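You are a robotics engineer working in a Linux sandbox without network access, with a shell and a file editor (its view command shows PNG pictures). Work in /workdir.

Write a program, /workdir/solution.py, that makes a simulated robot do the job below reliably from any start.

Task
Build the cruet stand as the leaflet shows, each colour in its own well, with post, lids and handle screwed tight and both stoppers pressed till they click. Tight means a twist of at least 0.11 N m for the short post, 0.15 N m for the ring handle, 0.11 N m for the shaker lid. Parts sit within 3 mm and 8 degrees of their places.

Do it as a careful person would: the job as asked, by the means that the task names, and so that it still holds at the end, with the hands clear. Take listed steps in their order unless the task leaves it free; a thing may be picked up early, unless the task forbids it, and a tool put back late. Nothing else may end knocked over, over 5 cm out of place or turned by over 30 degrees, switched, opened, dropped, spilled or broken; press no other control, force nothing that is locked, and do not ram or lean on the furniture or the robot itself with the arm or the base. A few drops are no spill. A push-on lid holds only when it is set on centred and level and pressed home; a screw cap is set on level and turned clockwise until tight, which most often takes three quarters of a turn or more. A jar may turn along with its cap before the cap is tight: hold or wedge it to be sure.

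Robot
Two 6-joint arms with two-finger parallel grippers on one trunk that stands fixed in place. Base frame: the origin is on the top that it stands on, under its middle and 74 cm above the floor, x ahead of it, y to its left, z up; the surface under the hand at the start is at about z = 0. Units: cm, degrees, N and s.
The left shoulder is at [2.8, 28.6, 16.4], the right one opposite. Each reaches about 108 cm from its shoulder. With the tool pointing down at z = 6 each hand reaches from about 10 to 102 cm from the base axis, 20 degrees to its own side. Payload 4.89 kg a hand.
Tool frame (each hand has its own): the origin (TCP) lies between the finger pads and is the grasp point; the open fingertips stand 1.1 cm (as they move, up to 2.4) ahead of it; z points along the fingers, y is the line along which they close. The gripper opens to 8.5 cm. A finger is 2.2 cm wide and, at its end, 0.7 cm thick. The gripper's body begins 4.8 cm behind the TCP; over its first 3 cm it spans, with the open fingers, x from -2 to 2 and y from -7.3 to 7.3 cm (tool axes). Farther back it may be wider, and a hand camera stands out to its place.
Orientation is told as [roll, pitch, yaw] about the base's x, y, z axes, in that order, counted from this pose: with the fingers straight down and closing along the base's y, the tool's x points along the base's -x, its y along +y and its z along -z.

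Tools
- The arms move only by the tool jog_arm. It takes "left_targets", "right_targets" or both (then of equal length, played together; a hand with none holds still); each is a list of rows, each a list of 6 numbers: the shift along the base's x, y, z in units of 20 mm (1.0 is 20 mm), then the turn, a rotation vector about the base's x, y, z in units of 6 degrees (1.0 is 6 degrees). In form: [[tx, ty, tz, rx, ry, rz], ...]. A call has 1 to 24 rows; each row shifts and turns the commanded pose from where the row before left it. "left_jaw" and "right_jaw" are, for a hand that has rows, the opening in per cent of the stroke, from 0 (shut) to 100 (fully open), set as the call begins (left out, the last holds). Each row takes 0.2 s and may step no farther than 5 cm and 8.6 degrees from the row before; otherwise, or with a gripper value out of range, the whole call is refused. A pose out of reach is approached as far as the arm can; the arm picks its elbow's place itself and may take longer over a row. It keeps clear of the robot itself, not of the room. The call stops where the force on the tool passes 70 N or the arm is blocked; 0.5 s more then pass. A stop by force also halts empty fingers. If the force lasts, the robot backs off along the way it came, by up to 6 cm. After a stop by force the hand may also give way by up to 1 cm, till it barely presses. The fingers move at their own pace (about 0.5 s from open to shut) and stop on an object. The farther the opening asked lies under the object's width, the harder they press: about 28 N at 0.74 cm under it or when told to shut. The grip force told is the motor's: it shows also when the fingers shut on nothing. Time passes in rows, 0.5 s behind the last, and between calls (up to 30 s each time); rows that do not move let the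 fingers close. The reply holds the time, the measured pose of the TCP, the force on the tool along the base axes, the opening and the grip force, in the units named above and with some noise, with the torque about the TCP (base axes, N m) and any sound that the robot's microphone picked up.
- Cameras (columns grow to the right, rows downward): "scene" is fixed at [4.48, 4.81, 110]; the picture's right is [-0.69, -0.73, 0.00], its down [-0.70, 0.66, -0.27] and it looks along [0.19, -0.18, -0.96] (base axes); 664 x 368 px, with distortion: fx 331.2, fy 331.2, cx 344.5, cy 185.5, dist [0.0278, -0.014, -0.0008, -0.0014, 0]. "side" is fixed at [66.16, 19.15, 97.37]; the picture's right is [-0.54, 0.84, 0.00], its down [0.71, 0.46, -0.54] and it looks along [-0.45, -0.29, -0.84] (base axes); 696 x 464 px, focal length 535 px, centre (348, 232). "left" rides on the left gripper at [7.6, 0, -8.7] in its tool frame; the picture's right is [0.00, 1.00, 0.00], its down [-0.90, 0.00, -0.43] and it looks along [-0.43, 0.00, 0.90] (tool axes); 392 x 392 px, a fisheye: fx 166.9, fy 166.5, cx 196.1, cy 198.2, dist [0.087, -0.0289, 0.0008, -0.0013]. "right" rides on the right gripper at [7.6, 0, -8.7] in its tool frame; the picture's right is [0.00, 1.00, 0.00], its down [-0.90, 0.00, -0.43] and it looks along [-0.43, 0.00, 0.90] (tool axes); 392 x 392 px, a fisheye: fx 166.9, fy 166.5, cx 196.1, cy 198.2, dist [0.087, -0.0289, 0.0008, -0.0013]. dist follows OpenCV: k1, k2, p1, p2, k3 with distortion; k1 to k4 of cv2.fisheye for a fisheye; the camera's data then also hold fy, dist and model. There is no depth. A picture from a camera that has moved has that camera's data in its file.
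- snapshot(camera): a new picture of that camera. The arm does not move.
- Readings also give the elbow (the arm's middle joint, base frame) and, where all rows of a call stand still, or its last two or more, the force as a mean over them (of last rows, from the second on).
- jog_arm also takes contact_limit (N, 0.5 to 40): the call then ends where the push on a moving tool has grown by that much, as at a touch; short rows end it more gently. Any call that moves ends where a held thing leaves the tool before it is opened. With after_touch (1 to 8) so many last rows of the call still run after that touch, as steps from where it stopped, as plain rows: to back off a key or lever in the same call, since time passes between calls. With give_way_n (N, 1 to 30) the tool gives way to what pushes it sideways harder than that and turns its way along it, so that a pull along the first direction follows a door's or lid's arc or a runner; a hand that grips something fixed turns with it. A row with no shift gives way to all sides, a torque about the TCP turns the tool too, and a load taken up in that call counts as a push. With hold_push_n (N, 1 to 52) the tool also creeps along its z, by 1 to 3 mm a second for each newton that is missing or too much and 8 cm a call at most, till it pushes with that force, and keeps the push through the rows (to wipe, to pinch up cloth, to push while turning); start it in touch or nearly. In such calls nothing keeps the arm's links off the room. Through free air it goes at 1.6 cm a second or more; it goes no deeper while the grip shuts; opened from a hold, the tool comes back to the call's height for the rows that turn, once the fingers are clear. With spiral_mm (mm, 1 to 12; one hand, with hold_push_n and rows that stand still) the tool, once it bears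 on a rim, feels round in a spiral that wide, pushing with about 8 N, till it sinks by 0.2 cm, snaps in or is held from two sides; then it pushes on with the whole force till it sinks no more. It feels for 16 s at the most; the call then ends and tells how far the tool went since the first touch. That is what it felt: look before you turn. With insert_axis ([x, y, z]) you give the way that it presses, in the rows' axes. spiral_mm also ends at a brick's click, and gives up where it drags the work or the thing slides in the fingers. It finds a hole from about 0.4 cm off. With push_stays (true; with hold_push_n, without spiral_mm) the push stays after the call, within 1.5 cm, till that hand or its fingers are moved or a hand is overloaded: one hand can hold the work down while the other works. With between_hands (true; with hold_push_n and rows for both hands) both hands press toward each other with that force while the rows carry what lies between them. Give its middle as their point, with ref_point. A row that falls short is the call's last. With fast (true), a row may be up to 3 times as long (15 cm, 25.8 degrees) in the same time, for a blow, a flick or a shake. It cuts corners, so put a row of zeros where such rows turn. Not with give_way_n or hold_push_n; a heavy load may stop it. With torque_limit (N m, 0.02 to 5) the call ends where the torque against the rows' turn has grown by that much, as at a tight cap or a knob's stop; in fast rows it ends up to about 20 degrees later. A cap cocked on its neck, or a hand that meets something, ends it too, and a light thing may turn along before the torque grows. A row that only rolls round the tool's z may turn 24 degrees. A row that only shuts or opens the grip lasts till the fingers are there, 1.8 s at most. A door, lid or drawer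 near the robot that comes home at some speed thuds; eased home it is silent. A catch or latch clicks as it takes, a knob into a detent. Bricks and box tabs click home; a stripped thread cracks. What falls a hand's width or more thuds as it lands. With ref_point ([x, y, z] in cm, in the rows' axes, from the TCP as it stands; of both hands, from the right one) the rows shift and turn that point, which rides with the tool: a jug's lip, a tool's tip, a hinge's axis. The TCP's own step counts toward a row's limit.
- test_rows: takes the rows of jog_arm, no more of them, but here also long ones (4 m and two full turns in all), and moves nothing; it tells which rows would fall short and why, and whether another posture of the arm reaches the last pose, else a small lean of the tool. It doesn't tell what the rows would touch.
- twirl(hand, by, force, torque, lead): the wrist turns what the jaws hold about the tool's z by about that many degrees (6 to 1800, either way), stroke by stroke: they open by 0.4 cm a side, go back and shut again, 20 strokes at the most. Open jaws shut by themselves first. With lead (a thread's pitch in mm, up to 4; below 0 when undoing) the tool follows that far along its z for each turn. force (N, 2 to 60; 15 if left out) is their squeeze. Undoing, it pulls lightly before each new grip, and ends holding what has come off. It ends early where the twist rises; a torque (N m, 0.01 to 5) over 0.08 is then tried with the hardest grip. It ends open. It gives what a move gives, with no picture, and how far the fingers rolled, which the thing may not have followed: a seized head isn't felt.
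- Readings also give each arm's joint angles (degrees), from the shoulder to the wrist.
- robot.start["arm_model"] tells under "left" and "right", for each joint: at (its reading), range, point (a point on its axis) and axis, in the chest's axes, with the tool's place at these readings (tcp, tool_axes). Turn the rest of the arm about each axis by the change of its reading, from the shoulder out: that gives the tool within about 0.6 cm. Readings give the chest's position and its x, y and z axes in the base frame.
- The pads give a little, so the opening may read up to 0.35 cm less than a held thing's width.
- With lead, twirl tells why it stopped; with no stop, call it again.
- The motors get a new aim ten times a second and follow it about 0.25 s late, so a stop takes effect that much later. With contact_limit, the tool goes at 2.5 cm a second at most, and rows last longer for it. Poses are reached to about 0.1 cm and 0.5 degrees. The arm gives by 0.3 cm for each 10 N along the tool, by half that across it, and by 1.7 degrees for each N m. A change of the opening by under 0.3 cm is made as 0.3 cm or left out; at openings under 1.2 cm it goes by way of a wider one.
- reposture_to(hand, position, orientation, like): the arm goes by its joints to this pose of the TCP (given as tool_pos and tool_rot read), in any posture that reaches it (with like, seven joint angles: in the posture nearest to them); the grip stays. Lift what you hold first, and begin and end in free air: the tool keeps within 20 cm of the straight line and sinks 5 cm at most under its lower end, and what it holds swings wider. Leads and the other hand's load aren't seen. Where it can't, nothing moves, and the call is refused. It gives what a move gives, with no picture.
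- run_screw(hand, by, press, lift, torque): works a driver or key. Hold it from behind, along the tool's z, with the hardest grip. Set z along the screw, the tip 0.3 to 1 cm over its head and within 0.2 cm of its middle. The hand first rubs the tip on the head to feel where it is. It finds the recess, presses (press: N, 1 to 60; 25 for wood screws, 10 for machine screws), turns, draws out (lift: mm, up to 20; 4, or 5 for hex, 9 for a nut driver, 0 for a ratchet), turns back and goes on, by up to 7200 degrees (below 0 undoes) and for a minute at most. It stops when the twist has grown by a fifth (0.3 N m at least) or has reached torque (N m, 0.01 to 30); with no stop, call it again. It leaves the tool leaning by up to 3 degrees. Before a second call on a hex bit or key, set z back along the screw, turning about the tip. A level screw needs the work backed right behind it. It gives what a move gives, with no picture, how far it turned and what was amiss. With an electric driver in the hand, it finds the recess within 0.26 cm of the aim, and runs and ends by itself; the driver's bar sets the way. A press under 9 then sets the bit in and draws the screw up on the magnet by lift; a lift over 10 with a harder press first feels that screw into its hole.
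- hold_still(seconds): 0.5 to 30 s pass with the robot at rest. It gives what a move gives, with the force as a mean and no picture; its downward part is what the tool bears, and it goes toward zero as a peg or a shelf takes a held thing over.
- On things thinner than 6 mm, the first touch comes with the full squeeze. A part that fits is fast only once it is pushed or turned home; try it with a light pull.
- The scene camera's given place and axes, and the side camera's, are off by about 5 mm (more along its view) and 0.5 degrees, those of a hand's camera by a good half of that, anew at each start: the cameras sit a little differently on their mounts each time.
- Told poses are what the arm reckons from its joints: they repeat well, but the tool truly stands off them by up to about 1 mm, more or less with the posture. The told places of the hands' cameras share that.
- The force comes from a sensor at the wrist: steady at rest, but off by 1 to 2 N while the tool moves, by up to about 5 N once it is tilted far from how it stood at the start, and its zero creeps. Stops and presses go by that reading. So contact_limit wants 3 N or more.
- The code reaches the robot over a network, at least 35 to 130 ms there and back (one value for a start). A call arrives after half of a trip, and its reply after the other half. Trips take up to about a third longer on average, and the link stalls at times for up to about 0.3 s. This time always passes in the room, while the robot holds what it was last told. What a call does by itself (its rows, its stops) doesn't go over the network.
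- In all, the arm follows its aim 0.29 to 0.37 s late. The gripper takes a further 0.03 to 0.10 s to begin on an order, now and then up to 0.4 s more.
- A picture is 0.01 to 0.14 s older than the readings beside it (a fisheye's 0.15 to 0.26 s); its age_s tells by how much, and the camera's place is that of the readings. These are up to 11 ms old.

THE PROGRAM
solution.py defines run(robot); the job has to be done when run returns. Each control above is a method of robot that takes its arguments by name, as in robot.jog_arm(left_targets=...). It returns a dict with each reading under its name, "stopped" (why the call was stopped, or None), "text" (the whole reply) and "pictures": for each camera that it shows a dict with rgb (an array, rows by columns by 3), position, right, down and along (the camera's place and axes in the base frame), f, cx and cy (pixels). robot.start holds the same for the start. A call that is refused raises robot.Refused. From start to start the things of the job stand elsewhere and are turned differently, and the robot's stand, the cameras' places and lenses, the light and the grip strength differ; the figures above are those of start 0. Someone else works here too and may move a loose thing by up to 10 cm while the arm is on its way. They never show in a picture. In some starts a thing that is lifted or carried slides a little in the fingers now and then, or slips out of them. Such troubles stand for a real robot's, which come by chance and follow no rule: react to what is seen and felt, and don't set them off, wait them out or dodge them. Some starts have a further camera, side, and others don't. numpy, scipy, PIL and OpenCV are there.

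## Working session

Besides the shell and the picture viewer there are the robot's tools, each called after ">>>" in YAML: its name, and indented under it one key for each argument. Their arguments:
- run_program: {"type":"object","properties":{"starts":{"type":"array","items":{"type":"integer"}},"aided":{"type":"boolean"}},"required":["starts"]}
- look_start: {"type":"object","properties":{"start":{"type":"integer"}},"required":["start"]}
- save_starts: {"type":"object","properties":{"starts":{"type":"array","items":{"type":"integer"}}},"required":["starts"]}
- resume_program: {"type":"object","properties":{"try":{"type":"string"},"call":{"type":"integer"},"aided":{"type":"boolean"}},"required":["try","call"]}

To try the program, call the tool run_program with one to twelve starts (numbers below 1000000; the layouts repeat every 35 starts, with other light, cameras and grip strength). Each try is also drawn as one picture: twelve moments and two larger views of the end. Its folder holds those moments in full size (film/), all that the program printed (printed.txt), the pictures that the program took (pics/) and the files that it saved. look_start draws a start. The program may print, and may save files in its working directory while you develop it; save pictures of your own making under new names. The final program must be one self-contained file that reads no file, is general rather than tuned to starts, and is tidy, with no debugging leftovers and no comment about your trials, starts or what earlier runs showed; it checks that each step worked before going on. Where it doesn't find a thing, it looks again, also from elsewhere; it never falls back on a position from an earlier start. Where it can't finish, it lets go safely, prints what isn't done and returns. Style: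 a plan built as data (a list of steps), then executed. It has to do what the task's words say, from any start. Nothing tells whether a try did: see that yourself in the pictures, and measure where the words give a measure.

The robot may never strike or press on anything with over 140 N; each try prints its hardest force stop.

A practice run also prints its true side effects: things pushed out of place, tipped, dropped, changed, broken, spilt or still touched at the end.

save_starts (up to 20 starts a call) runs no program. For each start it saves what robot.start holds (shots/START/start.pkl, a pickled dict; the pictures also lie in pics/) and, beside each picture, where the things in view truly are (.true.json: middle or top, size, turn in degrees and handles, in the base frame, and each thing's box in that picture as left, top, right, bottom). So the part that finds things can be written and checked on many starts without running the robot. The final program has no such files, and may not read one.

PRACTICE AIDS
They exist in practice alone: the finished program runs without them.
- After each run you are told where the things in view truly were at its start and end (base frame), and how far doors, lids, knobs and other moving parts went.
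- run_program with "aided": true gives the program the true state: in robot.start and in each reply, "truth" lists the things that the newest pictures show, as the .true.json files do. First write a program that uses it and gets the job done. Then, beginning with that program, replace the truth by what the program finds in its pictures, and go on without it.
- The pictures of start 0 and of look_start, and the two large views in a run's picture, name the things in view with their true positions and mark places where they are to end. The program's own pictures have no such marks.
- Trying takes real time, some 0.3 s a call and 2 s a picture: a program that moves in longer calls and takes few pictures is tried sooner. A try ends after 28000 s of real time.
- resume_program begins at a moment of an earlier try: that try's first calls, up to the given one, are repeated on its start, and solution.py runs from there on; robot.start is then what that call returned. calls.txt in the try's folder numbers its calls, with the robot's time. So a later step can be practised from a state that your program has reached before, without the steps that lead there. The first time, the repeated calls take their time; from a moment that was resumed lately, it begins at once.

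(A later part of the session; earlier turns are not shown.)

```bash
cd /workdir; cat src/50_arm.py src/60_cell.py
```

```text
# ----------------------------------------------------------------------------- moving an arm

LINK_GAP = 2.6          # kept between the arm's links and the things
PARKED = [np.array([psi, -25, 85, 60, 90, 0.0]) for psi in (-35, -70, 0, 70)]


class Trouble(Exception):
    """Something did not work; the step may be tried again."""


class Blocked(Trouble):
    """An arm did not get where it was sent."""


def lowest(balls):
    return (balls[..., 2] - balls[..., 3]).min(-1)


def ball_gap(a, b):
    d = np.linalg.norm(a[..., :, None, :3] - b[..., None, :, :3], axis=-1)
    return (d - a[..., :, None, 3] - b[..., None, :, 3]).min((-1, -2))


class Arm:
    def __init__(self, cell, side):
        start = cell.robot.start
        self.cell, self.side, self.other = cell, side, None
        self.kin = Kinematics(start['arm_model'][side], np.array(start['chest position']))
        self.load = None        # the thing in the fingers
        self.hold = None        # its pose in the tool frame
        self.span = 0.0         # its width between the pads
        self.read(start)
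        self.aim = self.pose    # what the arm was last told; rows count from there

    def read(self, reply):
        def value(key):
            return np.array(reply[f'{self.side}_{key}'])

        self.pose = Pose(value('tool_pos'), Rotation.from_euler('xyz', value('tool_rot'), degrees=True).as_matrix() @ DOWN)
        self.q = np.delete(value('joint angles'), 2)
        self.width, self.force, self.torque = float(value('width')), value('wrist_force'), value('wrist_torque')

    @property
    def load_pose(self):
        return self.pose @ self.hold

    def tool_for(self, load_pose):
        return load_pose @ self.hold.inverse()

    def slid(self, depth):
        """Takes note that the load hangs this much lower than was thought."""
        self.hold = self.pose.inverse() @ self.load_pose.shifted(-UP * depth)

    # -- plain moves

    def rows(self, poses):
        steps = [a.step_to(b) for a, b in zip([self.aim] + poses, poses)]
        return {f'{self.side}_targets': [[*map(float, d / 2), *map(float, w / 6)] for d, w in steps]}

    def jog(self, poses, opening=None, **options):
        """Plays a row for each pose. True if a limit among the options ended them."""
        if opening is not None:
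            options[f'{self.side}_jaw'] = float(np.clip(100 * opening / STROKE, 0, 100))
        while poses:
            way, poses = [self.aim] + poses[:24], poses[24:]
            reply = self.cell.call('jog_arm', **self.rows(way[1:]), **options)
            why = reply['stopped'] or 'out of reach' * ('out of reach' in reply['text'])
            self.aim = self.pose if why or 'contact_limit' in options else way[-1]
            if 'lies on the row' in reply['text']:
                passed = [pose for a, b in zip(way, way[1:]) for pose in a.line_to(b, 0.04, 0.5)]
                self.aim = min(passed, key=self.pose.distance)
            parted = 'left the tool' in why
            if self.load and (parted or self.width < self.span / 2):
                part, part.last = self.load, self.load_pose.p
                self.load = self.hold = None
                raise Trouble(f'the {part.name} has slipped out of the fingers')
            if 'asked' in why:
                return True
            if parted:
                poses = way[min(1 + np.argmin([self.pose.distance(x) for x in way]), len(way) - 1):] + poses
            elif why:
                raise Blocked(f'the {self.side} arm stopped: {why}')
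        return False

    def go(self, goal, pace=3.0, rest=0, **options):
        return self.jog(self.aim.line_to(goal, pace, 7.0) + [goal] * rest, **options)

    def shift(self, d, pace=3.0, rest=0, **options):
        return self.go(self.aim.shifted(d), pace, rest, **options)

    def touch(self, depth, force=4.5, pace=0.2):
        return self.shift(-UP * depth, pace, contact_limit=force)

    def descend(self, goal):
        """Goes over the goal, then straight down to it, heeding any touch on the way."""
        over = Pose(at_height(goal.p, max(goal.p[2], self.aim.p[2])), goal.R)
        if self.aim.distance(over) > 0.3:
            self.go(over, rest=1)
        if self.go(goal, 0.8, contact_limit=6):
            raise Trouble(f'the {self.side} hand met something on its way down')

    def roll(self, deg, pace=22.0, sink=0.0, **options):
        """Turns about the tool's z (clockwise from above), sinking along it meanwhile."""
        z, shares = self.aim.R[:, 2], np.linspace(0, 1, 1 + int(np.ceil(abs(deg) / pace)))[1:]
        return self.jog([self.aim.turned(z, deg * t).shifted(z * sink * t) for t in shares], **options)

    def grip(self, opening):
        self.jog([self.aim] * 2, opening)

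    def rest(self):
        self.jog([self.aim] * 2)

    def settle(self, goal):
        """Goes to a pose, and shifts for what the tool's slight lean there does to the load's lower end."""
        self.go(goal, rest=2)
        lean = np.cross(np.radians(self.pose.step_to(goal)[1]), self.load_pose.p - self.pose.p)
        if np.linalg.norm(lean) > 0.03:
            self.shift(lean, rest=1)

    # -- looking ahead

    def outline(self, q):
        p, R, links = self.kin.chain(np.atleast_2d(q))
        return np.concatenate([links, carried(palm_balls(STROKE / 2), p, R)], 1)

    def gaps(self, q, opening, beside=None, spare=(), cruising=False):
        """Kinds of gap x sets of joint angles: the cm that are free beyond what is safe.

        `beside` is the other arm's posture. The fingers may touch the things in `spare`.
        """
        gaps = np.tile((self.kin.slack(q) - 3) / 4, (13, 1))
        ok = gaps[0] > -0.5
        if not ok.any():
            return gaps
        p, R, links = self.kin.chain(q[ok])
        fingers, palm = carried(finger_balls(opening), p, R), carried(palm_balls(opening), p, R)
        beside = self.other.q if beside is None else beside
        solids, other = self.cell.solids(), self.other.outline(beside if beside.ndim == 1 else beside[ok])
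        if cruising and self.load:
            palm = np.concatenate([palm, carried(self.load.balls(self.hold), p, R)], 1)
        hand = np.concatenate([fingers[:, ::6], palm], 1)
        outer = np.concatenate([links[:, 15:], hand], 1)
        gaps[1:11, ok] = [clearance(fingers, self.cell.solids(spare)) - 0.1, clearance(palm, solids) - 0.4,
                          clearance(links, solids) - LINK_GAP, lowest(palm) - 0.4, lowest(links[:, 28:]) - 2.0,
                          clearance(outer, self.cell.pedestals) - 1.7, ball_gap(links[:, 28:], links[:, :11]) - 2.2,
                          np.minimum(ball_gap(links[:, 11:15], other), ball_gap(outer, other)) - 2.9,
                          ball_gap(hand, links[:, :11]) - 2.7, ball_gap(palm, links[:, 15:23]) - 1.0]
        if cruising:
            gaps[11:, ok] = [lowest(hand) - self.cell.cruise + 1.0, clearance(hand, solids) - 1.2]
        return gaps

    def room(self, q, opening, start=None, **options):
        """The least gap for each set of joint angles; a gap that is too small at `start` is forgiven near there."""
        gaps = self.gaps(q, opening, **options)
        if start is not None:
            nearness = ramp(-np.abs(q - start).max(1), -40, -15)
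            gaps += np.clip(0.2 - self.gaps(start[None], opening, **options), 0, 3.5) * np.nan_to_num(nearness)
        return gaps.min(0)

    def room_to_lift(self, q, part, beside):
        """The gap between the arms' upper links and a part that is lifted straight up."""
        column = np.concatenate([part.balls(part.pose.shifted(UP * h)) for h in range(0, 21, 4)])
        return np.minimum(ball_gap(self.kin.chain(q)[2][:, :11], column), ball_gap(self.other.outline(beside), column))

    def joints(self, poses):
        return self.kin.joints(np.array([x.p for x in poses]), np.array([x.R for x in poses]))

    def rate(self, ways, opening, **options):
        """The least room along each of several equally long lists of poses, and their joint angles."""
        q = self.joints([pose for way in ways for pose in way])
        room = self.room(q, opening, **options).reshape(len(ways), -1).min(1)
        q = q.reshape(len(ways), -1, 6)
        room[np.abs(np.diff(q, axis=1)).max((1, 2), initial=0) > 100] = -99
        return room, q

    def lifted(self, pose, floor, opening):
        """The pose, raised if need be till hand and load are above `floor`."""
        balls = np.concatenate([finger_balls(opening), palm_balls(opening)] + ([self.load.balls(self.hold)] if self.load else []))
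        return pose.shifted(UP * max(0.0, floor - (pose(balls[:, :3])[:, 2] - balls[:, 3]).min()))

    def rise(self, extra=0.0):
        self.go(self.lifted(Pose(at_height(self.aim.p, self.pose.p[2]), self.aim.R), self.cell.cruise + extra, self.width))

    def crossings(self, start, end, opening, thorough):
        """Yields safe ways through the air from one posture to another, as lists of legs."""
        def leg(a, b):
            return np.linspace(a, b, 2 + int(np.abs(a - b).max() / 2))

        def safe(a, b):
            return all(self.room(q, opening, start, cruising=True).min() > -0.1 for q in (leg(a, b)[::8], leg(a, b)))

        def length(*stops):
            return np.linalg.norm(np.diff([start, *stops, end], axis=0) * [3, 3, 2, 1, 1, 0.5], axis=1).sum()

        middle = (start + end) / 2
        if not thorough:
            for via in (middle, np.r_[middle[0], PARKED[0][1:5], middle[5]], np.r_[middle[0], 5, 70, 75, 90, middle[5]]):
                if safe(start, via) and safe(via, end):
                    yield [np.concatenate([leg(start, via), leg(via, end)[1:]])]
            return
        low, high = np.minimum(start, end) - [30, 35, 40, 40, 30, 20], np.maximum(start, end) + [30, 15, 20, 30, 30, 20]
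        vias = np.random.default_rng(0).uniform(low, high, (300, 6))
        vias = sorted(vias[self.room(vias, opening, cruising=True) > 1.5], key=length)[:50]
        pairs = itertools.product([v for v in vias if safe(start, v)], [v for v in vias if safe(v, end)])
        for a, b in sorted(pairs, key=lambda pair: length(*pair))[:30]:
            if safe(a, b):
                yield [leg(start, a), leg(a, b), leg(b, end)]

    def route(self, goal, opening, then=()):
        """Legs of joint angles to the goal: up, across and down. None if no safe way is found."""
        things, refusals = self.cell.things.values(), 0
        for extra, thorough in [(cm, False) for cm in (0, 4, 10, 18, 28)] + [(0, True), (6, True)]:
            a, b = (self.lifted(x, self.cell.cruise + extra, opening) for x in (self.pose, goal))
            up, down = self.joints([self.pose] + self.pose.line_to(a, 2, 5)), self.joints([b] + b.line_to(goal, 2, 5))
            if self.room(np.concatenate([up, down]), min(opening, self.width), self.q, spare=things).min() > -0.3:
                for across in itertools.islice(self.crossings(up[-1], down[0], opening, thorough), 3):
                    if self.accepted(np.concatenate(across + [down[-1:]]), then):
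                        return [up, *across, down]
                    refusals += 1
            if refusals > 5:
                break
        return None

    def poses(self, q):
        return [Pose(p, R) for p, R in zip(*self.kin.chain(q)[:2])]

    def accepted(self, q, then):
        """Asks the controller whether it would follow these joint angles and then the given poses."""
        picks = np.unique(np.linspace(0, len(q) - 2, 22 - len(then)).round().astype(int))
        poses = self.poses(q[[*picks, -1]]) + list(then)
        try:
            return 'short' not in self.cell.robot.test_rows(**self.rows(poses))['text']
        except self.cell.robot.Refused:
            return False

    def follow(self, legs, goal, opening):
        """Drives along legs of joint angles, easing in and out of each."""
        poses = []
        for q in legs:
            fine = self.poses(q)
            cost = [max(np.linalg.norm(d) / 4.4, np.linalg.norm(w) / 7.6)
                    for d, w in (a.step_to(b) for a, b in zip(fine, fine[1:]))]
            along = np.concatenate([[0], np.cumsum(cost)])
            if along[-1] > 0.01:
                n = int(np.ceil(along[-1] + 1.2))
                pace = np.minimum(1.0, 0.4 + 0.6 * np.minimum(np.arange(n), np.arange(n)[::-1]))
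                marks = np.cumsum(pace) / pace.sum() * along[-1]
                poses += self.poses(np.stack([np.interp(marks, along, joint) for joint in q.T], 1))
        try:
            self.jog(poses + [goal] * 2, opening)
        except Blocked:
            passed = [self.pose] + poses[:np.argmin([self.pose.distance(x) for x in poses])][::-1]
            self.jog([x for a, b in zip(passed, passed[1:]) for x in a.line_to(b, 4.0, 7.0)])
            raise

    def travel(self, goal, opening=None, then=()):
        """Goes to the goal by a safe way; False, with nothing moved, if there is none."""
        legs = self.route(goal, self.width if opening is None else opening, then)
        if legs is None:
            return False
        self.follow(legs, goal, opening)
        return True

    def park(self, posture):
        if np.abs(self.q - posture)[:5].max() > 3 and not self.travel(self.poses(posture[None])[0]):
            raise Trouble(f'the {self.side} arm finds no way out')
# ----------------------------------------------------------------------------- the robot in its room

class Cell:
    """The two arms and what is known about the things round them."""

    def __init__(self, robot):
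        self.robot = robot
        self.things = {name: Thing(name) for name in KINDS}
        self.foot, self.plate = self.things['foot'], self.things['plate']
        self.foot.fitted = True
        self.arms = [Arm(self, 'left'), Arm(self, 'right')]
        self.arms[0].other, self.arms[1].other = self.arms[::-1]
        self.pedestals = [rod(at_height(a.kin.base, 0), a.kin.base + UP * 6, 7.0) for a in self.arms]
        self.outline = None     # of the table
        self.wall = max(66.0, max(a.pose.p[0] for a in self.arms) + 9)
        self.cruise = 13.5      # hands and loads travel above the tallest part
        self.heard = ''
        self.whim = 0.0         # how much chance has to say in a choice, so that a failure is not repeated
        self.dice = np.random.default_rng(0)

    def call(self, name, **arguments):
        try:
            reply = getattr(self.robot, name)(**arguments)
        except self.robot.Refused as refusal:
            raise Trouble(f'refused: {refusal}') from refusal
        for arm in self.arms:
            arm.read(reply)
        self.heard += reply['text']
        return reply

    @property
    def stand(self):
        return [thing for thing in self.things.values() if thing.fitted]

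    @property
    def missing(self):
        return [t for t in self.things.values() if t.pose is None and all(arm.load is not t for arm in self.arms)]

    def move_stand(self, old, new):
        """Takes note that the piece of the stand that was thought to be at `old` is at `new`."""
        change = new @ old.inverse()
        for thing in self.stand:
            thing.pose = change @ thing.pose

    def solids(self, without=()):
        solids = TRUNK + [box([self.wall, self.wall + 10], [-150, 150], [0, 150])]
        if self.things['leaflet'].pose is None:
            solids.append(box([44, self.wall], [-45, 45], [0, 27]))
        return solids + [s for thing in self.things.values() if thing not in without for s in thing.solids()]

    def from_shoulders(self, points):
        return np.min([np.linalg.norm((points - arm.kin.base)[..., :2], axis=-1) for arm in self.arms], 0)

    def free_spots(self, part, radius, count=8):
        """Bare places on the table near the stand, with room for the fingers all round."""
        spots = plane([36, 0], 50, 2.0, 0).reshape(-1, 3)
        spots = spots[(inside(self.outline, spots) > radius + 5) & (self.from_shoulders(spots) > 25)]
        gap = clearance(beads(spots, spots + UP * 16, radius, 5), self.solids([part]))
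        cost = 12 * np.maximum(0, 6.5 - gap) + 4 * np.maximum(0, 28 - self.from_shoulders(spots))
        cost += 3 * np.maximum(0, 24 - np.linalg.norm(spots, axis=1)) + 0.2 * np.abs(spots[:, 1])
        cost += 0.3 * np.linalg.norm(spots - self.foot.pose.p, axis=1)
        chosen = []
        for i in np.argsort(cost):
            if gap[i] > 2.5 and len(chosen) < count and all(np.linalg.norm(spots[i] - c) > 7 for c in chosen):
                chosen.append(spots[i])
        return chosen

    def parkings(self, arm):
        """Postures out of the way that this arm can swing to, the one it is in first."""
        def swings_to(posture):
            q = np.linspace(np.r_[arm.q[0], posture[1:]], posture, 25)
            gaps = clearance(arm.kin.chain(q)[2][:, :6], self.solids())
            return gaps.min() >= min(LINK_GAP, gaps[0])

        postures = [p for p in PARKED if swings_to(p)] or [np.r_[arm.q[0], PARKED[0][1:]]]
        return sorted(postures, key=lambda p: np.abs(arm.q - p)[:5].max() > 3)

    def choices(self, ways, opening, spare=(), arms=None, bonus=0.0, lifts=None):
        """Yields (arm, the other arm's posture, index) for the safe ones among lists of tool poses, best first."""
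        found = []
        for rank in range(len(PARKED)):
            for arm in arms or self.arms:
                for beside in self.parkings(arm.other)[rank:rank + 1]:
                    room, q = arm.rate(ways, opening, beside=beside, spare=spare)
                    if lifts and room.max() > 0:
                        room[room > 0] = np.minimum(room[room > 0], arm.room_to_lift(q[room > 0, -1], lifts, beside) / 4)
                    score = np.minimum(room, 1.0) + bonus - 0.3 * rank - 0.002 * np.abs(q[:, :, 5]).max(1)
                    score -= 0.004 * np.abs(q[:, 0, 2] - 110) + 0.15 * (np.abs(arm.other.q - beside)[:5].max() > 3)
                    score -= self.whim * (self.dice.random(len(score)) + self.dice.random())
                    found += [(score[i], arm, beside, i) for i in np.nonzero(room > 0)[0]]
            found.sort(key=lambda c: -c[0])
            while found and (found[0][0] > 0.1 or rank == len(PARKED) - 1):
                yield found.pop(0)[1:]
```

```bash
cd /workdir; cat src/70_eyes.py; 
```

```text
# ----------------------------------------------------------------------------- looking

LOOKOUTS = ((26, 52), (50, 38), (44, 10), (22, 10), (6, 20))
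LARGE = ('leaflet', 'foot', 'block', 'plate', 'vinegar', 'oil')


class Eyes:
    """Finds the things with the hands' cameras and keeps the cell's knowledge of them true."""

    def __init__(self, cell):
        self.cell, self.things = cell, cell.things
        self.mounts = {arm: Pose([0, 0, 0]) for arm in cell.arms}
        self.calibrated = set()
        self.stand_moved = False

    # -- taking pictures

    def shoot(self, arm, hide_load=True):
        arm.rest()
        picture = self.cell.robot.snapshot(camera=arm.side)['pictures'][arm.side]
        balls, solids = [], TRUNK + self.cell.pedestals
        for each in self.cell.arms:
            own = each is arm
            hand = np.concatenate([finger_balls(each.width), palm_balls(each.width)[:-4 if own else None]])
            balls.append(np.c_[each.pose(hand[:, :3]), hand[:, 3] + 0.15])
            balls.append(each.kin.chain(each.q[None])[2][0, :-8 if own else None] + [0, 0, 0, 0.6])
            if each.load and hide_load:
                solids = solids + [s.moved(each.load_pose) for s in each.load.kind.solids]
        view = View(picture, self.mounts[arm], np.concatenate(balls), solids)
        view.arm = arm
        if self.cell.outline is not None and hide_load:
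            view.keep_to(self.cell.outline)
        return view

    def look_from(self, arm, eye):
        """A list with the view down from this place, or an empty one if the arm can't get there."""
        tilts = (0,) if arm.load else (25, 10)
        poses = [Pose(eye - R @ CAMERA, R) for R in (tool_axes(yaw, tilt) for tilt in tilts for yaw in YAWS)]
        room, q = arm.rate([[pose] for pose in poses], arm.width, cruising=True)
        cost = np.abs(q[:, 0] - arm.q).sum(1) + 80 * (np.arange(len(poses)) // len(YAWS))
        for i in [i for i in np.argsort(cost) if room[i] > 0.3][:3]:
            if arm.travel(poses[i]):
                return [self.shoot(arm)]
        return []

    def first_views(self):
        """Views that need no swing of a shoulder, which could sweep over a part not yet seen."""
        views = []
        for arm in self.cell.arms:
            arm.shift(UP * max(1.0, 34 - arm.pose.p[2]))
        for arm in self.cell.arms:
            swing, mirror = arm.q[0], arm.kin.mirror
            for radius, tilt in ((42, 5), (20, 25)):
                place = arm.kin.base + (heading(swing) * radius + heading(swing + 90) * arm.kin.side) * mirror
                arm.travel(Pose(at_height(place, 33), tool_axes(swing * mirror[1], tilt)))
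                views.append(self.shoot(arm))
        return views

    def views_of_table(self, shift=0.0):
        views = []
        for arm in self.cell.arms:
            arm.other.park(self.cell.parkings(arm.other)[0])
            for x, y in LOOKOUTS:
                views += self.look_from(arm, np.array([x + shift, (shift - y) * arm.kin.mirror[1], 41.0]))
        return views

    def views_round(self, place):
        views = []
        for arm in sorted(self.cell.arms, key=lambda a: np.linalg.norm(place - a.kin.base) + 30 * bool(a.load)):
            if len(views) < 2:
                arm.other.park(self.cell.parkings(arm.other)[0])
                for angle in (60, 180, 300):
                    views += self.look_from(arm, at_height(place + heading(angle) * 9, 37))
        return views

    # -- finding things

    def masks(self, views, *shown):
        return [view.clear_of([t for t in self.things.values() if t not in shown]) for view in views]

    def identify(self, views, things, centre=(35, 0), reach=70):
        """Places these things anew; the one that explains the most of the pictures is placed first."""
        hope, fresh = {}, {}
        for thing in things:
            thing.pose, hope[thing] = None, 1.3 * sum(s.area for s in thing.kind.solids)
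        while hope:
            thing = max(hope, key=hope.get)
            if thing not in fresh:
                masks = self.masks(views)
                fresh[thing] = best_match(views, masks, guesses(views, masks, thing.kind, centre, reach))
                hope[thing] = fresh[thing].gain if fresh[thing] else 0
                continue
            if hope.pop(thing) > 1 and fresh[thing].quality > 0.3:
                thing.pose, fresh = fresh[thing].pose, {}

    def match_again(self, views, thing, reach=1.2, swing=15):
        """Matches the thing, or the whole stand if it is the foot, near its recorded pose."""
        group = self.cell.stand if thing is self.cell.foot else [thing]
        solids = [s.moved(thing.pose.inverse()) for member in group for s in member.solids()]
        figure = Figure(Kind(solids) if len(group) > 1 else thing.kind, thing.pose)
        return best_match(views, self.masks(views, *group), [Match(figure, figure.middle, reach, 0, swing)])

    def survey(self):
        views = self.first_views()
        self.identify(views, [self.things[name] for name in LARGE])
        views += self.views_of_table()
        outline = table_outline(views)
        for view in views:
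            view.keep_to(outline)
        self.identify(views, self.things.values())
        if self.cell.foot.pose is None:
            raise Trouble('the foot is not in sight')
        self.cell.outline, self.cell.wall = outline, outline[:, 0].max()
        self.calibrate()
        for view in views:
            view.camera = view.told @ self.mounts[view.arm]
        self.identify(views, [t for t in self.things.values() if t is not self.cell.foot and t.kind is not LEAFLET])

    def loose(self):
        return [t for t in self.things.values() if t.pose is not None and not t.fitted and t.kind is not LEAFLET]

    def search(self):
        """Looks for what is missing: round where it was, then over the whole table."""
        if self.stand_moved:
            self.find_stand()
        for thing in self.cell.missing:
            if thing.pose is None and thing.last is not None:
                near = [t for t in self.cell.missing if t.last is not None and np.linalg.norm(t.last - thing.last) < 25]
                self.identify(self.views_round(thing.last), near, thing.last, 26)
        for shift in (0.0, 5.0):
            if any(thing.kind not in (LEAFLET, BLOCK) for thing in self.cell.missing):
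                self.identify(self.views_of_table(shift), self.cell.missing)

    def review(self):
        """Places the stand and every loose thing anew."""
        self.find_stand()
        self.identify(self.views_of_table(), self.loose() + self.cell.missing)

    def lose(self, *things):
        for thing in things:
            if thing.fitted:
                self.stand_moved = True
            else:
                thing.last, thing.pose = thing.pose.p, None
        raise Trouble(f'no longer in its place: {", ".join(thing.name for thing in things)}')

    def doubt(self, view, part, match):
        """Gives up the plan for a part that this view shows to rest in another way than was thought."""
        rivals = [Match(Figure(part.kind, rest), part.middle, 2.5) for rest in resting_ways(part.kind)]
        rival = best_match([view], self.masks([view], part), rivals)
        alike = rival.pose.R[:, 2] @ match.pose.R[:, 2] > 0.9
        if not alike and min(rival.seen, match.seen) > 0.85 and rival.quality > 0.5 and rival.gain > 1.2 * max(match.gain, 0) + 0.5:
            part.pose = rival.pose
            raise Trouble(f'the {part.name} does not rest as it seemed to')

    def check(self, arm, place, part=None, view=None):
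        """Makes sure that the things round a place are still there. True if the part was among those seen."""
        view, gone, seen = view or self.shoot(arm), [], []
        for thing in self.loose() + [self.cell.foot]:
            middle = thing.middle
            sight, top = view.camera.p - middle, max(t.top for t in (self.cell.stand if thing.fitted else [thing]))
            if np.linalg.norm((middle - place)[:2]) < 20 and sight[2] > 0.8 * np.hypot(*sight[:2]) and view.camera.p[2] > 1.3 * top + 2:
                match = self.match_again([view], thing)
                if thing is part and thing.kind.rolls:
                    self.doubt(view, thing, match)
                drift = np.linalg.norm(match.pose(UP * thing.kind.height / 2) - middle)
                if match.quality < -0.1 or drift > 1.5:
                    gone += [thing] * bool(self.match_again([view], thing, 0, 0).seen > 0.5)
                elif match.quality > 0.25 and match.seen > (0.15 if thing is part else 0.6) and not thing.fitted:
                    thing.pose = match.pose
                    seen.append(thing)
        if gone:
            self.lose(*gone)
        return part in seen

    def look_over(self, arm, part):
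        views = self.look_from(arm, at_height(part.middle, self.cell.cruise + 15))
        return any(self.check(arm, part.middle, part, view) for view in views)

    # -- measuring the stand

    def calibrate(self):
        """Finds how each camera sits on its hand, from views of the foot's edges with the wrist turned all round."""
        foot = self.cell.foot
        for arm in [arm for arm in self.cell.arms if arm not in self.calibrated]:
            arm.other.park(self.cell.parkings(arm.other)[0])
            swing, views = arm.joints([Pose(foot.pose.p + UP * 16, DOWN)])[0, 0], []
            for roll, offset in ((-135, [0, 4, 16]), (-45, [5, -4, 20]), (45, [0, -4, 20]), (135, [5, 4, 16])):
                R = tool_axes((np.nan_to_num(swing) - roll) * arm.kin.mirror[1])
                if arm.travel(Pose(foot.pose.p + R @ DOWN @ offset, R)):
                    views.append(self.shoot(arm))
            if len(views) > 2:
                masks = self.masks(views, foot)
                fit = FOOT_RIM.fit(views, masks, foot.pose, (3, 3, 0, 0, 0, 9), self.mounts[arm], 1.3)
                if fit.close < 0.75 * fit.in_sight or fit.close < 40:
                    self.lose(foot)
                for view in views:
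                    view.camera = view.told @ fit.mount
                foot.pose = max(fit.pose, fit.pose.turned(UP, 180), key=lambda p: well_contrast(views, masks, p))
                self.mounts[arm] = fit.mount
                self.calibrated.add(arm)
        if not self.calibrated:
            raise Trouble('no hand gets a close view of the foot')

    def fit_stand(self, views, ignore=0.0):
        """Corrects the stand's pose, if by more than `ignore`, by its upper edges. False if the views leave it open."""
        if not views:
            return False
        top, rim = (self.cell.plate, PLATE_RIM) if self.cell.plate.fitted else (self.cell.foot, FOOT_RIM)
        fit = rim.fit(views, self.masks(views, self.cell.foot, top), top.pose)
        if not fit.agrees and fit.in_sight > 20:
            self.lose(self.cell.foot)
        firm = fit.agrees and fit.play < 0.075
        if firm and fit.pose.distance(top.pose) > ignore:
            self.cell.move_stand(top.pose, fit.pose)
        return firm

    def measure_stand(self, arm, ignore=0.0):
        view = self.shoot(arm)
        firm = self.fit_stand([view], ignore)
        self.check(arm, self.cell.foot.pose.p, view=view)
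        return firm

    def look_at_stand(self):
        """Measures the stand from straight above, with the nearer hand."""
        place = self.cell.foot.pose.p
        for arm in sorted(self.cell.arms, key=lambda a: np.linalg.norm(place - a.pose.p)):
            if self.fit_stand(self.look_from(arm, at_height(place, self.cell.cruise + 13))):
                return

    def find_stand(self):
        foot = self.cell.foot
        views = self.views_round(foot.pose.p)
        match = self.match_again(views, foot, 13, 50) if views else None
        if not match or match.quality < 0.4:
            raise Trouble('the stand is not in sight')
        self.cell.move_stand(foot.pose, match.pose)
        self.fit_stand(views)
        self.stand_moved = False

    def measure_plate(self, arm):
        """Corrects how the plate is turned in the fingers."""
        view = self.shoot(arm, hide_load=False)
        fit = PLATE_RIM.fit([view], [view.free], arm.load_pose, slack=(0.1, 0.1, 0.1, 1, 1, 9))
        if fit.close < 40:
            raise Trouble('the plate does not hang as it was taken')
        arm.hold = arm.pose.inverse() @ arm.load_pose.turned(UP, wrap(fit.pose.yaw - arm.load_pose.yaw))
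```

```bash
cd /workdir; cat src/80_skills.py; 
```

```text
# ----------------------------------------------------------------------------- handling the parts

HEIGHTS = (0, 2, 5, 9, 14)


def stack(pose, heights=HEIGHTS):
    return [pose.shifted(UP * h) for h in heights]


def ways_to(places, hold, sweep=0):
    """For each place, the tool poses that bring a held part down to it and then turn it clockwise by `sweep`."""
    tools = [place @ hold.inverse() for place in places]
    return [stack(tool, HEIGHTS[::-2]) + [tool.turned(UP, -a) for a in range(20, sweep + 21, 20) if sweep] for tool in tools]


class Handler:
    """Picks parts up, stands them upright and carries them."""

    def __init__(self, robot):
        self.cell = Cell(robot)
        self.things = self.cell.things
        self.eyes = Eyes(self.cell)
        self.block_moved = False

    def reach(self, arm, beside, part, grip, opening):
        """Brings the open fingers round the part, looking on the way. False if the arm can't get there."""
        arm.other.park(beside)
        sure = (part.pose @ grip).R[2, 2] > -0.95 and self.eyes.look_over(arm, part)
        if not arm.travel(arm.lifted(part.pose @ grip, self.cell.cruise, opening), opening, then=[part.pose @ grip]):
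            return False
        for floor in (part.top + 1.2, part.top + 0.9):
            sure |= self.eyes.check(arm, part.pose.p, part)
            goal = part.pose @ grip
            if arm.rate([stack(goal)], opening, spare=[part])[0][0] < -0.15:
                raise Trouble(f'no room round the {part.name}')
            arm.descend(arm.lifted(goal, floor, opening))
        if not sure:
            self.eyes.lose(part)
        arm.descend(goal)
        return True

    def close_on(self, arm, part, hold, width):
        arm.grip(0)
        if abs(arm.width - width) > 0.4:
            arm.grip(max(arm.width, width) + 0.7)
            self.eyes.lose(part)
        arm.load, arm.hold, arm.span, part.pose = part, hold, width, None

    def take_from_above(self, part, suits):
        """Grips an upright part twice, crosswise, which centres it. `suits(arm, hold)` vets the grip."""
        kind, opening = part.kind, part.kind.width + 1.3
        swings = [(yaw, quarter) for yaw in YAWS for quarter in (-90, 90)]
        ways = [stack(part.pose @ kind.top_grip(yaw + quarter))[::-1]
                + [part.pose @ kind.top_grip(yaw + quarter * k / 4) for k in (3, 2, 1)]
                + stack(part.pose @ kind.top_grip(yaw), HEIGHTS[::2]) for yaw, quarter in swings]
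        for arm, beside, i in itertools.islice(self.cell.choices(ways, opening, [part], lifts=part), 60):
            yaw, quarter = swings[i]
            if suits(arm, kind.top_grip(yaw).inverse()) and self.reach(arm, beside, part, kind.top_grip(yaw + quarter), opening):
                arm.grip(0)
                centred = arm.pose.p
                arm.grip(opening - 0.3)
                arm.roll(quarter)
                across = (centred - arm.pose.p) @ arm.aim.R[:, 0]
                self.close_on(arm, part, Pose([across, 0, arm.pose.p[2]], arm.aim.R.T @ part.pose.R), kind.width)
                return arm
        return None

    def ranked(self, part, grips):
        """Yields (arm, the other arm's posture, grip) for the grips that there is room for, best first."""
        for opening, alike in itertools.groupby(sorted(grips, key=lambda g: (-g.play, g.width)), lambda g: g.opening):
            alike = list(alike)
            ways, costs = [stack(part.pose @ grip.pose) for grip in alike], np.array([grip.cost for grip in alike])
            choices = self.cell.choices(ways, opening, [part], bonus=costs.min() - costs, lifts=part if part.kind is not BLOCK else None)
            for arm, beside, i in itertools.islice(choices, 16):
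                yield arm, beside, alike[i]

    def take(self, arm, beside, part, grip):
        if not self.reach(arm, beside, part, grip.pose, grip.opening):
            return False
        self.close_on(arm, part, grip.pose.inverse(), grip.width)
        return True

    def resting_poses(self, part, upright):
        """Poses on free spots; lying ones only where a slanted hand can come to stand the part up."""
        balls = part.balls()
        if upright:
            radius = (np.hypot(balls[:, 0], balls[:, 1]) + balls[:, 3]).max()
            return [Pose(spot, turn(UP, yaw)) for spot in self.cell.free_spots(part, radius) for yaw in YAWS[::2]]
        kind, half = part.kind, (balls[:, 2] + balls[:, 3]).max() / 2
        poses = [on_side(at_height(spot - heading(yaw) * half, kind.axis_height), yaw)
                 for spot in self.cell.free_spots(part, half) for yaw in YAWS[::2]]
        grip = kind.slanted_grip(90, 50 if kind.stands else 90, 0.3, False)
        ways = [stack(pose @ grip, HEIGHTS[::2]) for pose in poses]
        room = np.max([arm.rate(ways, kind.width + 1.3, beside=PARKED[0], spare=[part])[0] for arm in self.cell.arms], 0)
        return [pose for pose, r in zip(poses, room) if r > 0.3] or poses

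    def move_aside(self, part):
        """Takes the part by any grip that fits and puts it on a free spot, upright if it can. False if none fits."""
        every = part.kind.grips(part.upright)
        for upright, grips in ((True, [g for g in every if g.erects]), (False, every * (not part.upright))):
            places = self.resting_poses(part, upright) if grips else []
            for arm, beside, grip in self.ranked(part, grips if places else []):
                room, _ = arm.rate(ways_to(places, grip.pose.inverse()), grip.width + 1.3, beside=beside, spare=[part])
                if room.max() > 0.1 and self.take(arm, beside, part, grip):
                    self.put_down(arm, places)
                    return True
        return False

    def slide_block(self, place):
        """Slides the parts block a little way from a place right beside it, once only. False if it can't."""
        block = self.things['block']
        if block.pose is None or self.block_moved or block.solids()[0].distance(place) > 4:
            return False
        solid, half = block.solids()[0], BLOCK.solids[0].half
        nearest = solid.pose(np.clip(solid.pose.inverse()(place), -half, half))
        ways = [2.5 * heading(bearing(nearest - place) + angle) for angle in (0, 35, -35)]
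        ways = [d for d in ways if min(s.distance(solid.skin(0) + d).min() for s in self.cell.solids([block]) + self.cell.pedestals) > 0.1]
        grips = [Grip(Pose([x, 0, BLOCK.tips + fingertip(2 * half[1])], tool_axes(yaw)), 2 * half[1], cost=0.05 * abs(x))
                 for x in range(-6, 7, 2) for yaw in (0, 180)]
        for arm, beside, grip in self.ranked(block, grips * bool(ways)):
            there = block.pose.shifted(ways[0]) @ grip.pose
            if arm.rate([stack(there)], grip.opening, beside=beside, spare=[block])[0][0] > 0 and self.take(arm, beside, block, grip):
                self.block_moved = True
                arm.shift(ways[0], 0.4, contact_limit=8)
                block.pose, arm.load = arm.load_pose, None
                arm.grip(grip.opening)
                arm.rise()
                return True
        return False

    def clear_round(self, place, but=None):
        """Moves away the loose part that stands most in the way of a hand at this place."""
        def nearness(thing):
            return min(solid.distance(place + UP * 4) for solid in thing.solids())

        others = sorted((t for t in self.eyes.loose() if t is not but and t.kind is not BLOCK), key=nearness)
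        if not any(self.move_aside(thing) for thing in others if nearness(thing) < 16):
            raise Trouble('there is no room for the hand')

    def carry(self, arm, places, sweep=0):
        """Carries the load to where it hangs over the best of the places; returns that place."""
        part, opening = arm.load, arm.span + 1.0
        arm.rise()
        ways = ways_to(places, arm.hold, sweep)
        bonus = np.array([-0.004 * np.linalg.norm(place.p - places[0].p) for place in places])
        for _, beside, i in itertools.islice(self.cell.choices(ways, opening, arms=[arm], bonus=bonus), 12):
            arm.other.park(beside)
            tool = arm.tool_for(places[i])
            if arm.travel(arm.lifted(tool.shifted(UP * 3), self.cell.cruise, arm.width), then=[tool]):
                return places[i]
        raise Trouble(f'no way to carry the {part.name}')

    def put_down(self, arm, places):
        part = arm.load
        place = self.carry(arm, places)
        self.eyes.check(arm, place.p)
        arm.descend(arm.tool_for(place).shifted(UP * 2.0))
        if not arm.touch(3.0, force=3.5):
            raise Trouble(f'the {part.name} did not meet the table')
        part.pose, arm.load = place, None
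        arm.grip(arm.span + 1.3)
        arm.shift(-arm.pose.R[:, 2] * 2.5, pace=1.2)
        arm.rise()
        self.eyes.check(arm, place.p, part)

    def fetch(self, part, places, sweep=0):
        """Ends with the part hanging centred in a hand that can bring it to one of the places."""
        def suits(arm, hold):
            ways = ways_to(places, hold, sweep)
            return next(self.cell.choices(ways, part.kind.width + 1.0, [part], [arm]), None) is not None

        take = self.take_handle if part.kind is HANDLE else self.take_from_above
        for _ in range(6):
            if not any(suits(arm, part.kind.top_grip(yaw).inverse()) for arm in self.cell.arms for yaw in YAWS[::len(places)]):
                self.clear_round(places[0].p)
            elif part.upright == part.kind.stands and (arm := take(part, suits)):
                return arm
            elif not self.move_aside(part) and not self.slide_block(part.middle):
                self.clear_round(part.middle, but=part)
        raise Trouble(f'could not get hold of the {part.name}')

    def meetings(self, giver, grip):
        """Places in the air where the other hand can take the upright handle by its ring, best first."""
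        taker = giver.other
        held = [Pose([x, y, self.cell.cruise + 2], turn(UP, yaw)) for x in (28, 34, 40) for y in (-14, 0, 14) for yaw in YAWS]
        back = Pose([0, 0, -6])
        room, q = giver.rate([[h @ grip, h @ grip @ back] for h in held], 2.5, beside=PARKED[0], cruising=True)
        options = [(i, held[i] @ HANDLE.top_grip(yaw)) for i in np.nonzero(room > 0.3)[0] for yaw in (0, 180)]
        if not options:
            return []
        beside = np.repeat([q[i, 0] for i, _ in options], 2, axis=0)
        other, _ = taker.rate([stack(pose, (0, 7)) for _, pose in options], 2.5, beside=beside)
        score = [min(room[i], r, 3.0) - 0.01 * np.linalg.norm(held[i].p[:2] - [34, 0]) for (i, _), r in zip(options, other)]
        return [(held[options[k][0]], options[k][1]) for k in np.argsort(score)[::-1][:6] if other[k] > 0]

    def hand_over(self, giver):
        """The other hand takes the handle from above by its ring."""
        part, taker = giver.load, giver.other
        giver.rise()
        for held, ring in self.meetings(giver, giver.hold.inverse()):
            if not giver.travel(giver.tool_for(held)):
                continue
            giver.settle(giver.tool_for(held))
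            if taker.travel(ring.shifted(UP * 7), 2.6, then=[ring]):
                taker.descend(ring)
                taker.grip(0)
                if abs(taker.width - HANDLE.width) > 0.3:
                    taker.grip(2.6)
                    raise Trouble('the fingers did not find the ring')
                taker.load, taker.hold, taker.span = part, taker.pose.inverse() @ giver.load_pose, HANDLE.width
                giver.load = giver.hold = None
                giver.grip(2.6)
                giver.shift(-giver.pose.R[:, 2] * 6)
                return taker
        raise Trouble('the hands find no place to meet')

    def take_handle(self, part, suits):
        """One hand lifts the lying handle, the other takes it over."""
        takers = [arm for arm in self.cell.arms if suits(arm, HANDLE.top_grip(0).inverse())]
        grips = [grip for grip in HANDLE.grips(False) if grip.pose([0, 0, 2.4])[2] < HANDLE.top]
        for arm, beside, grip in self.ranked(part, grips):
            if arm.other in takers and self.meetings(arm, grip.pose) and self.take(arm, beside, part, grip):
                return self.hand_over(arm)
        return None
```

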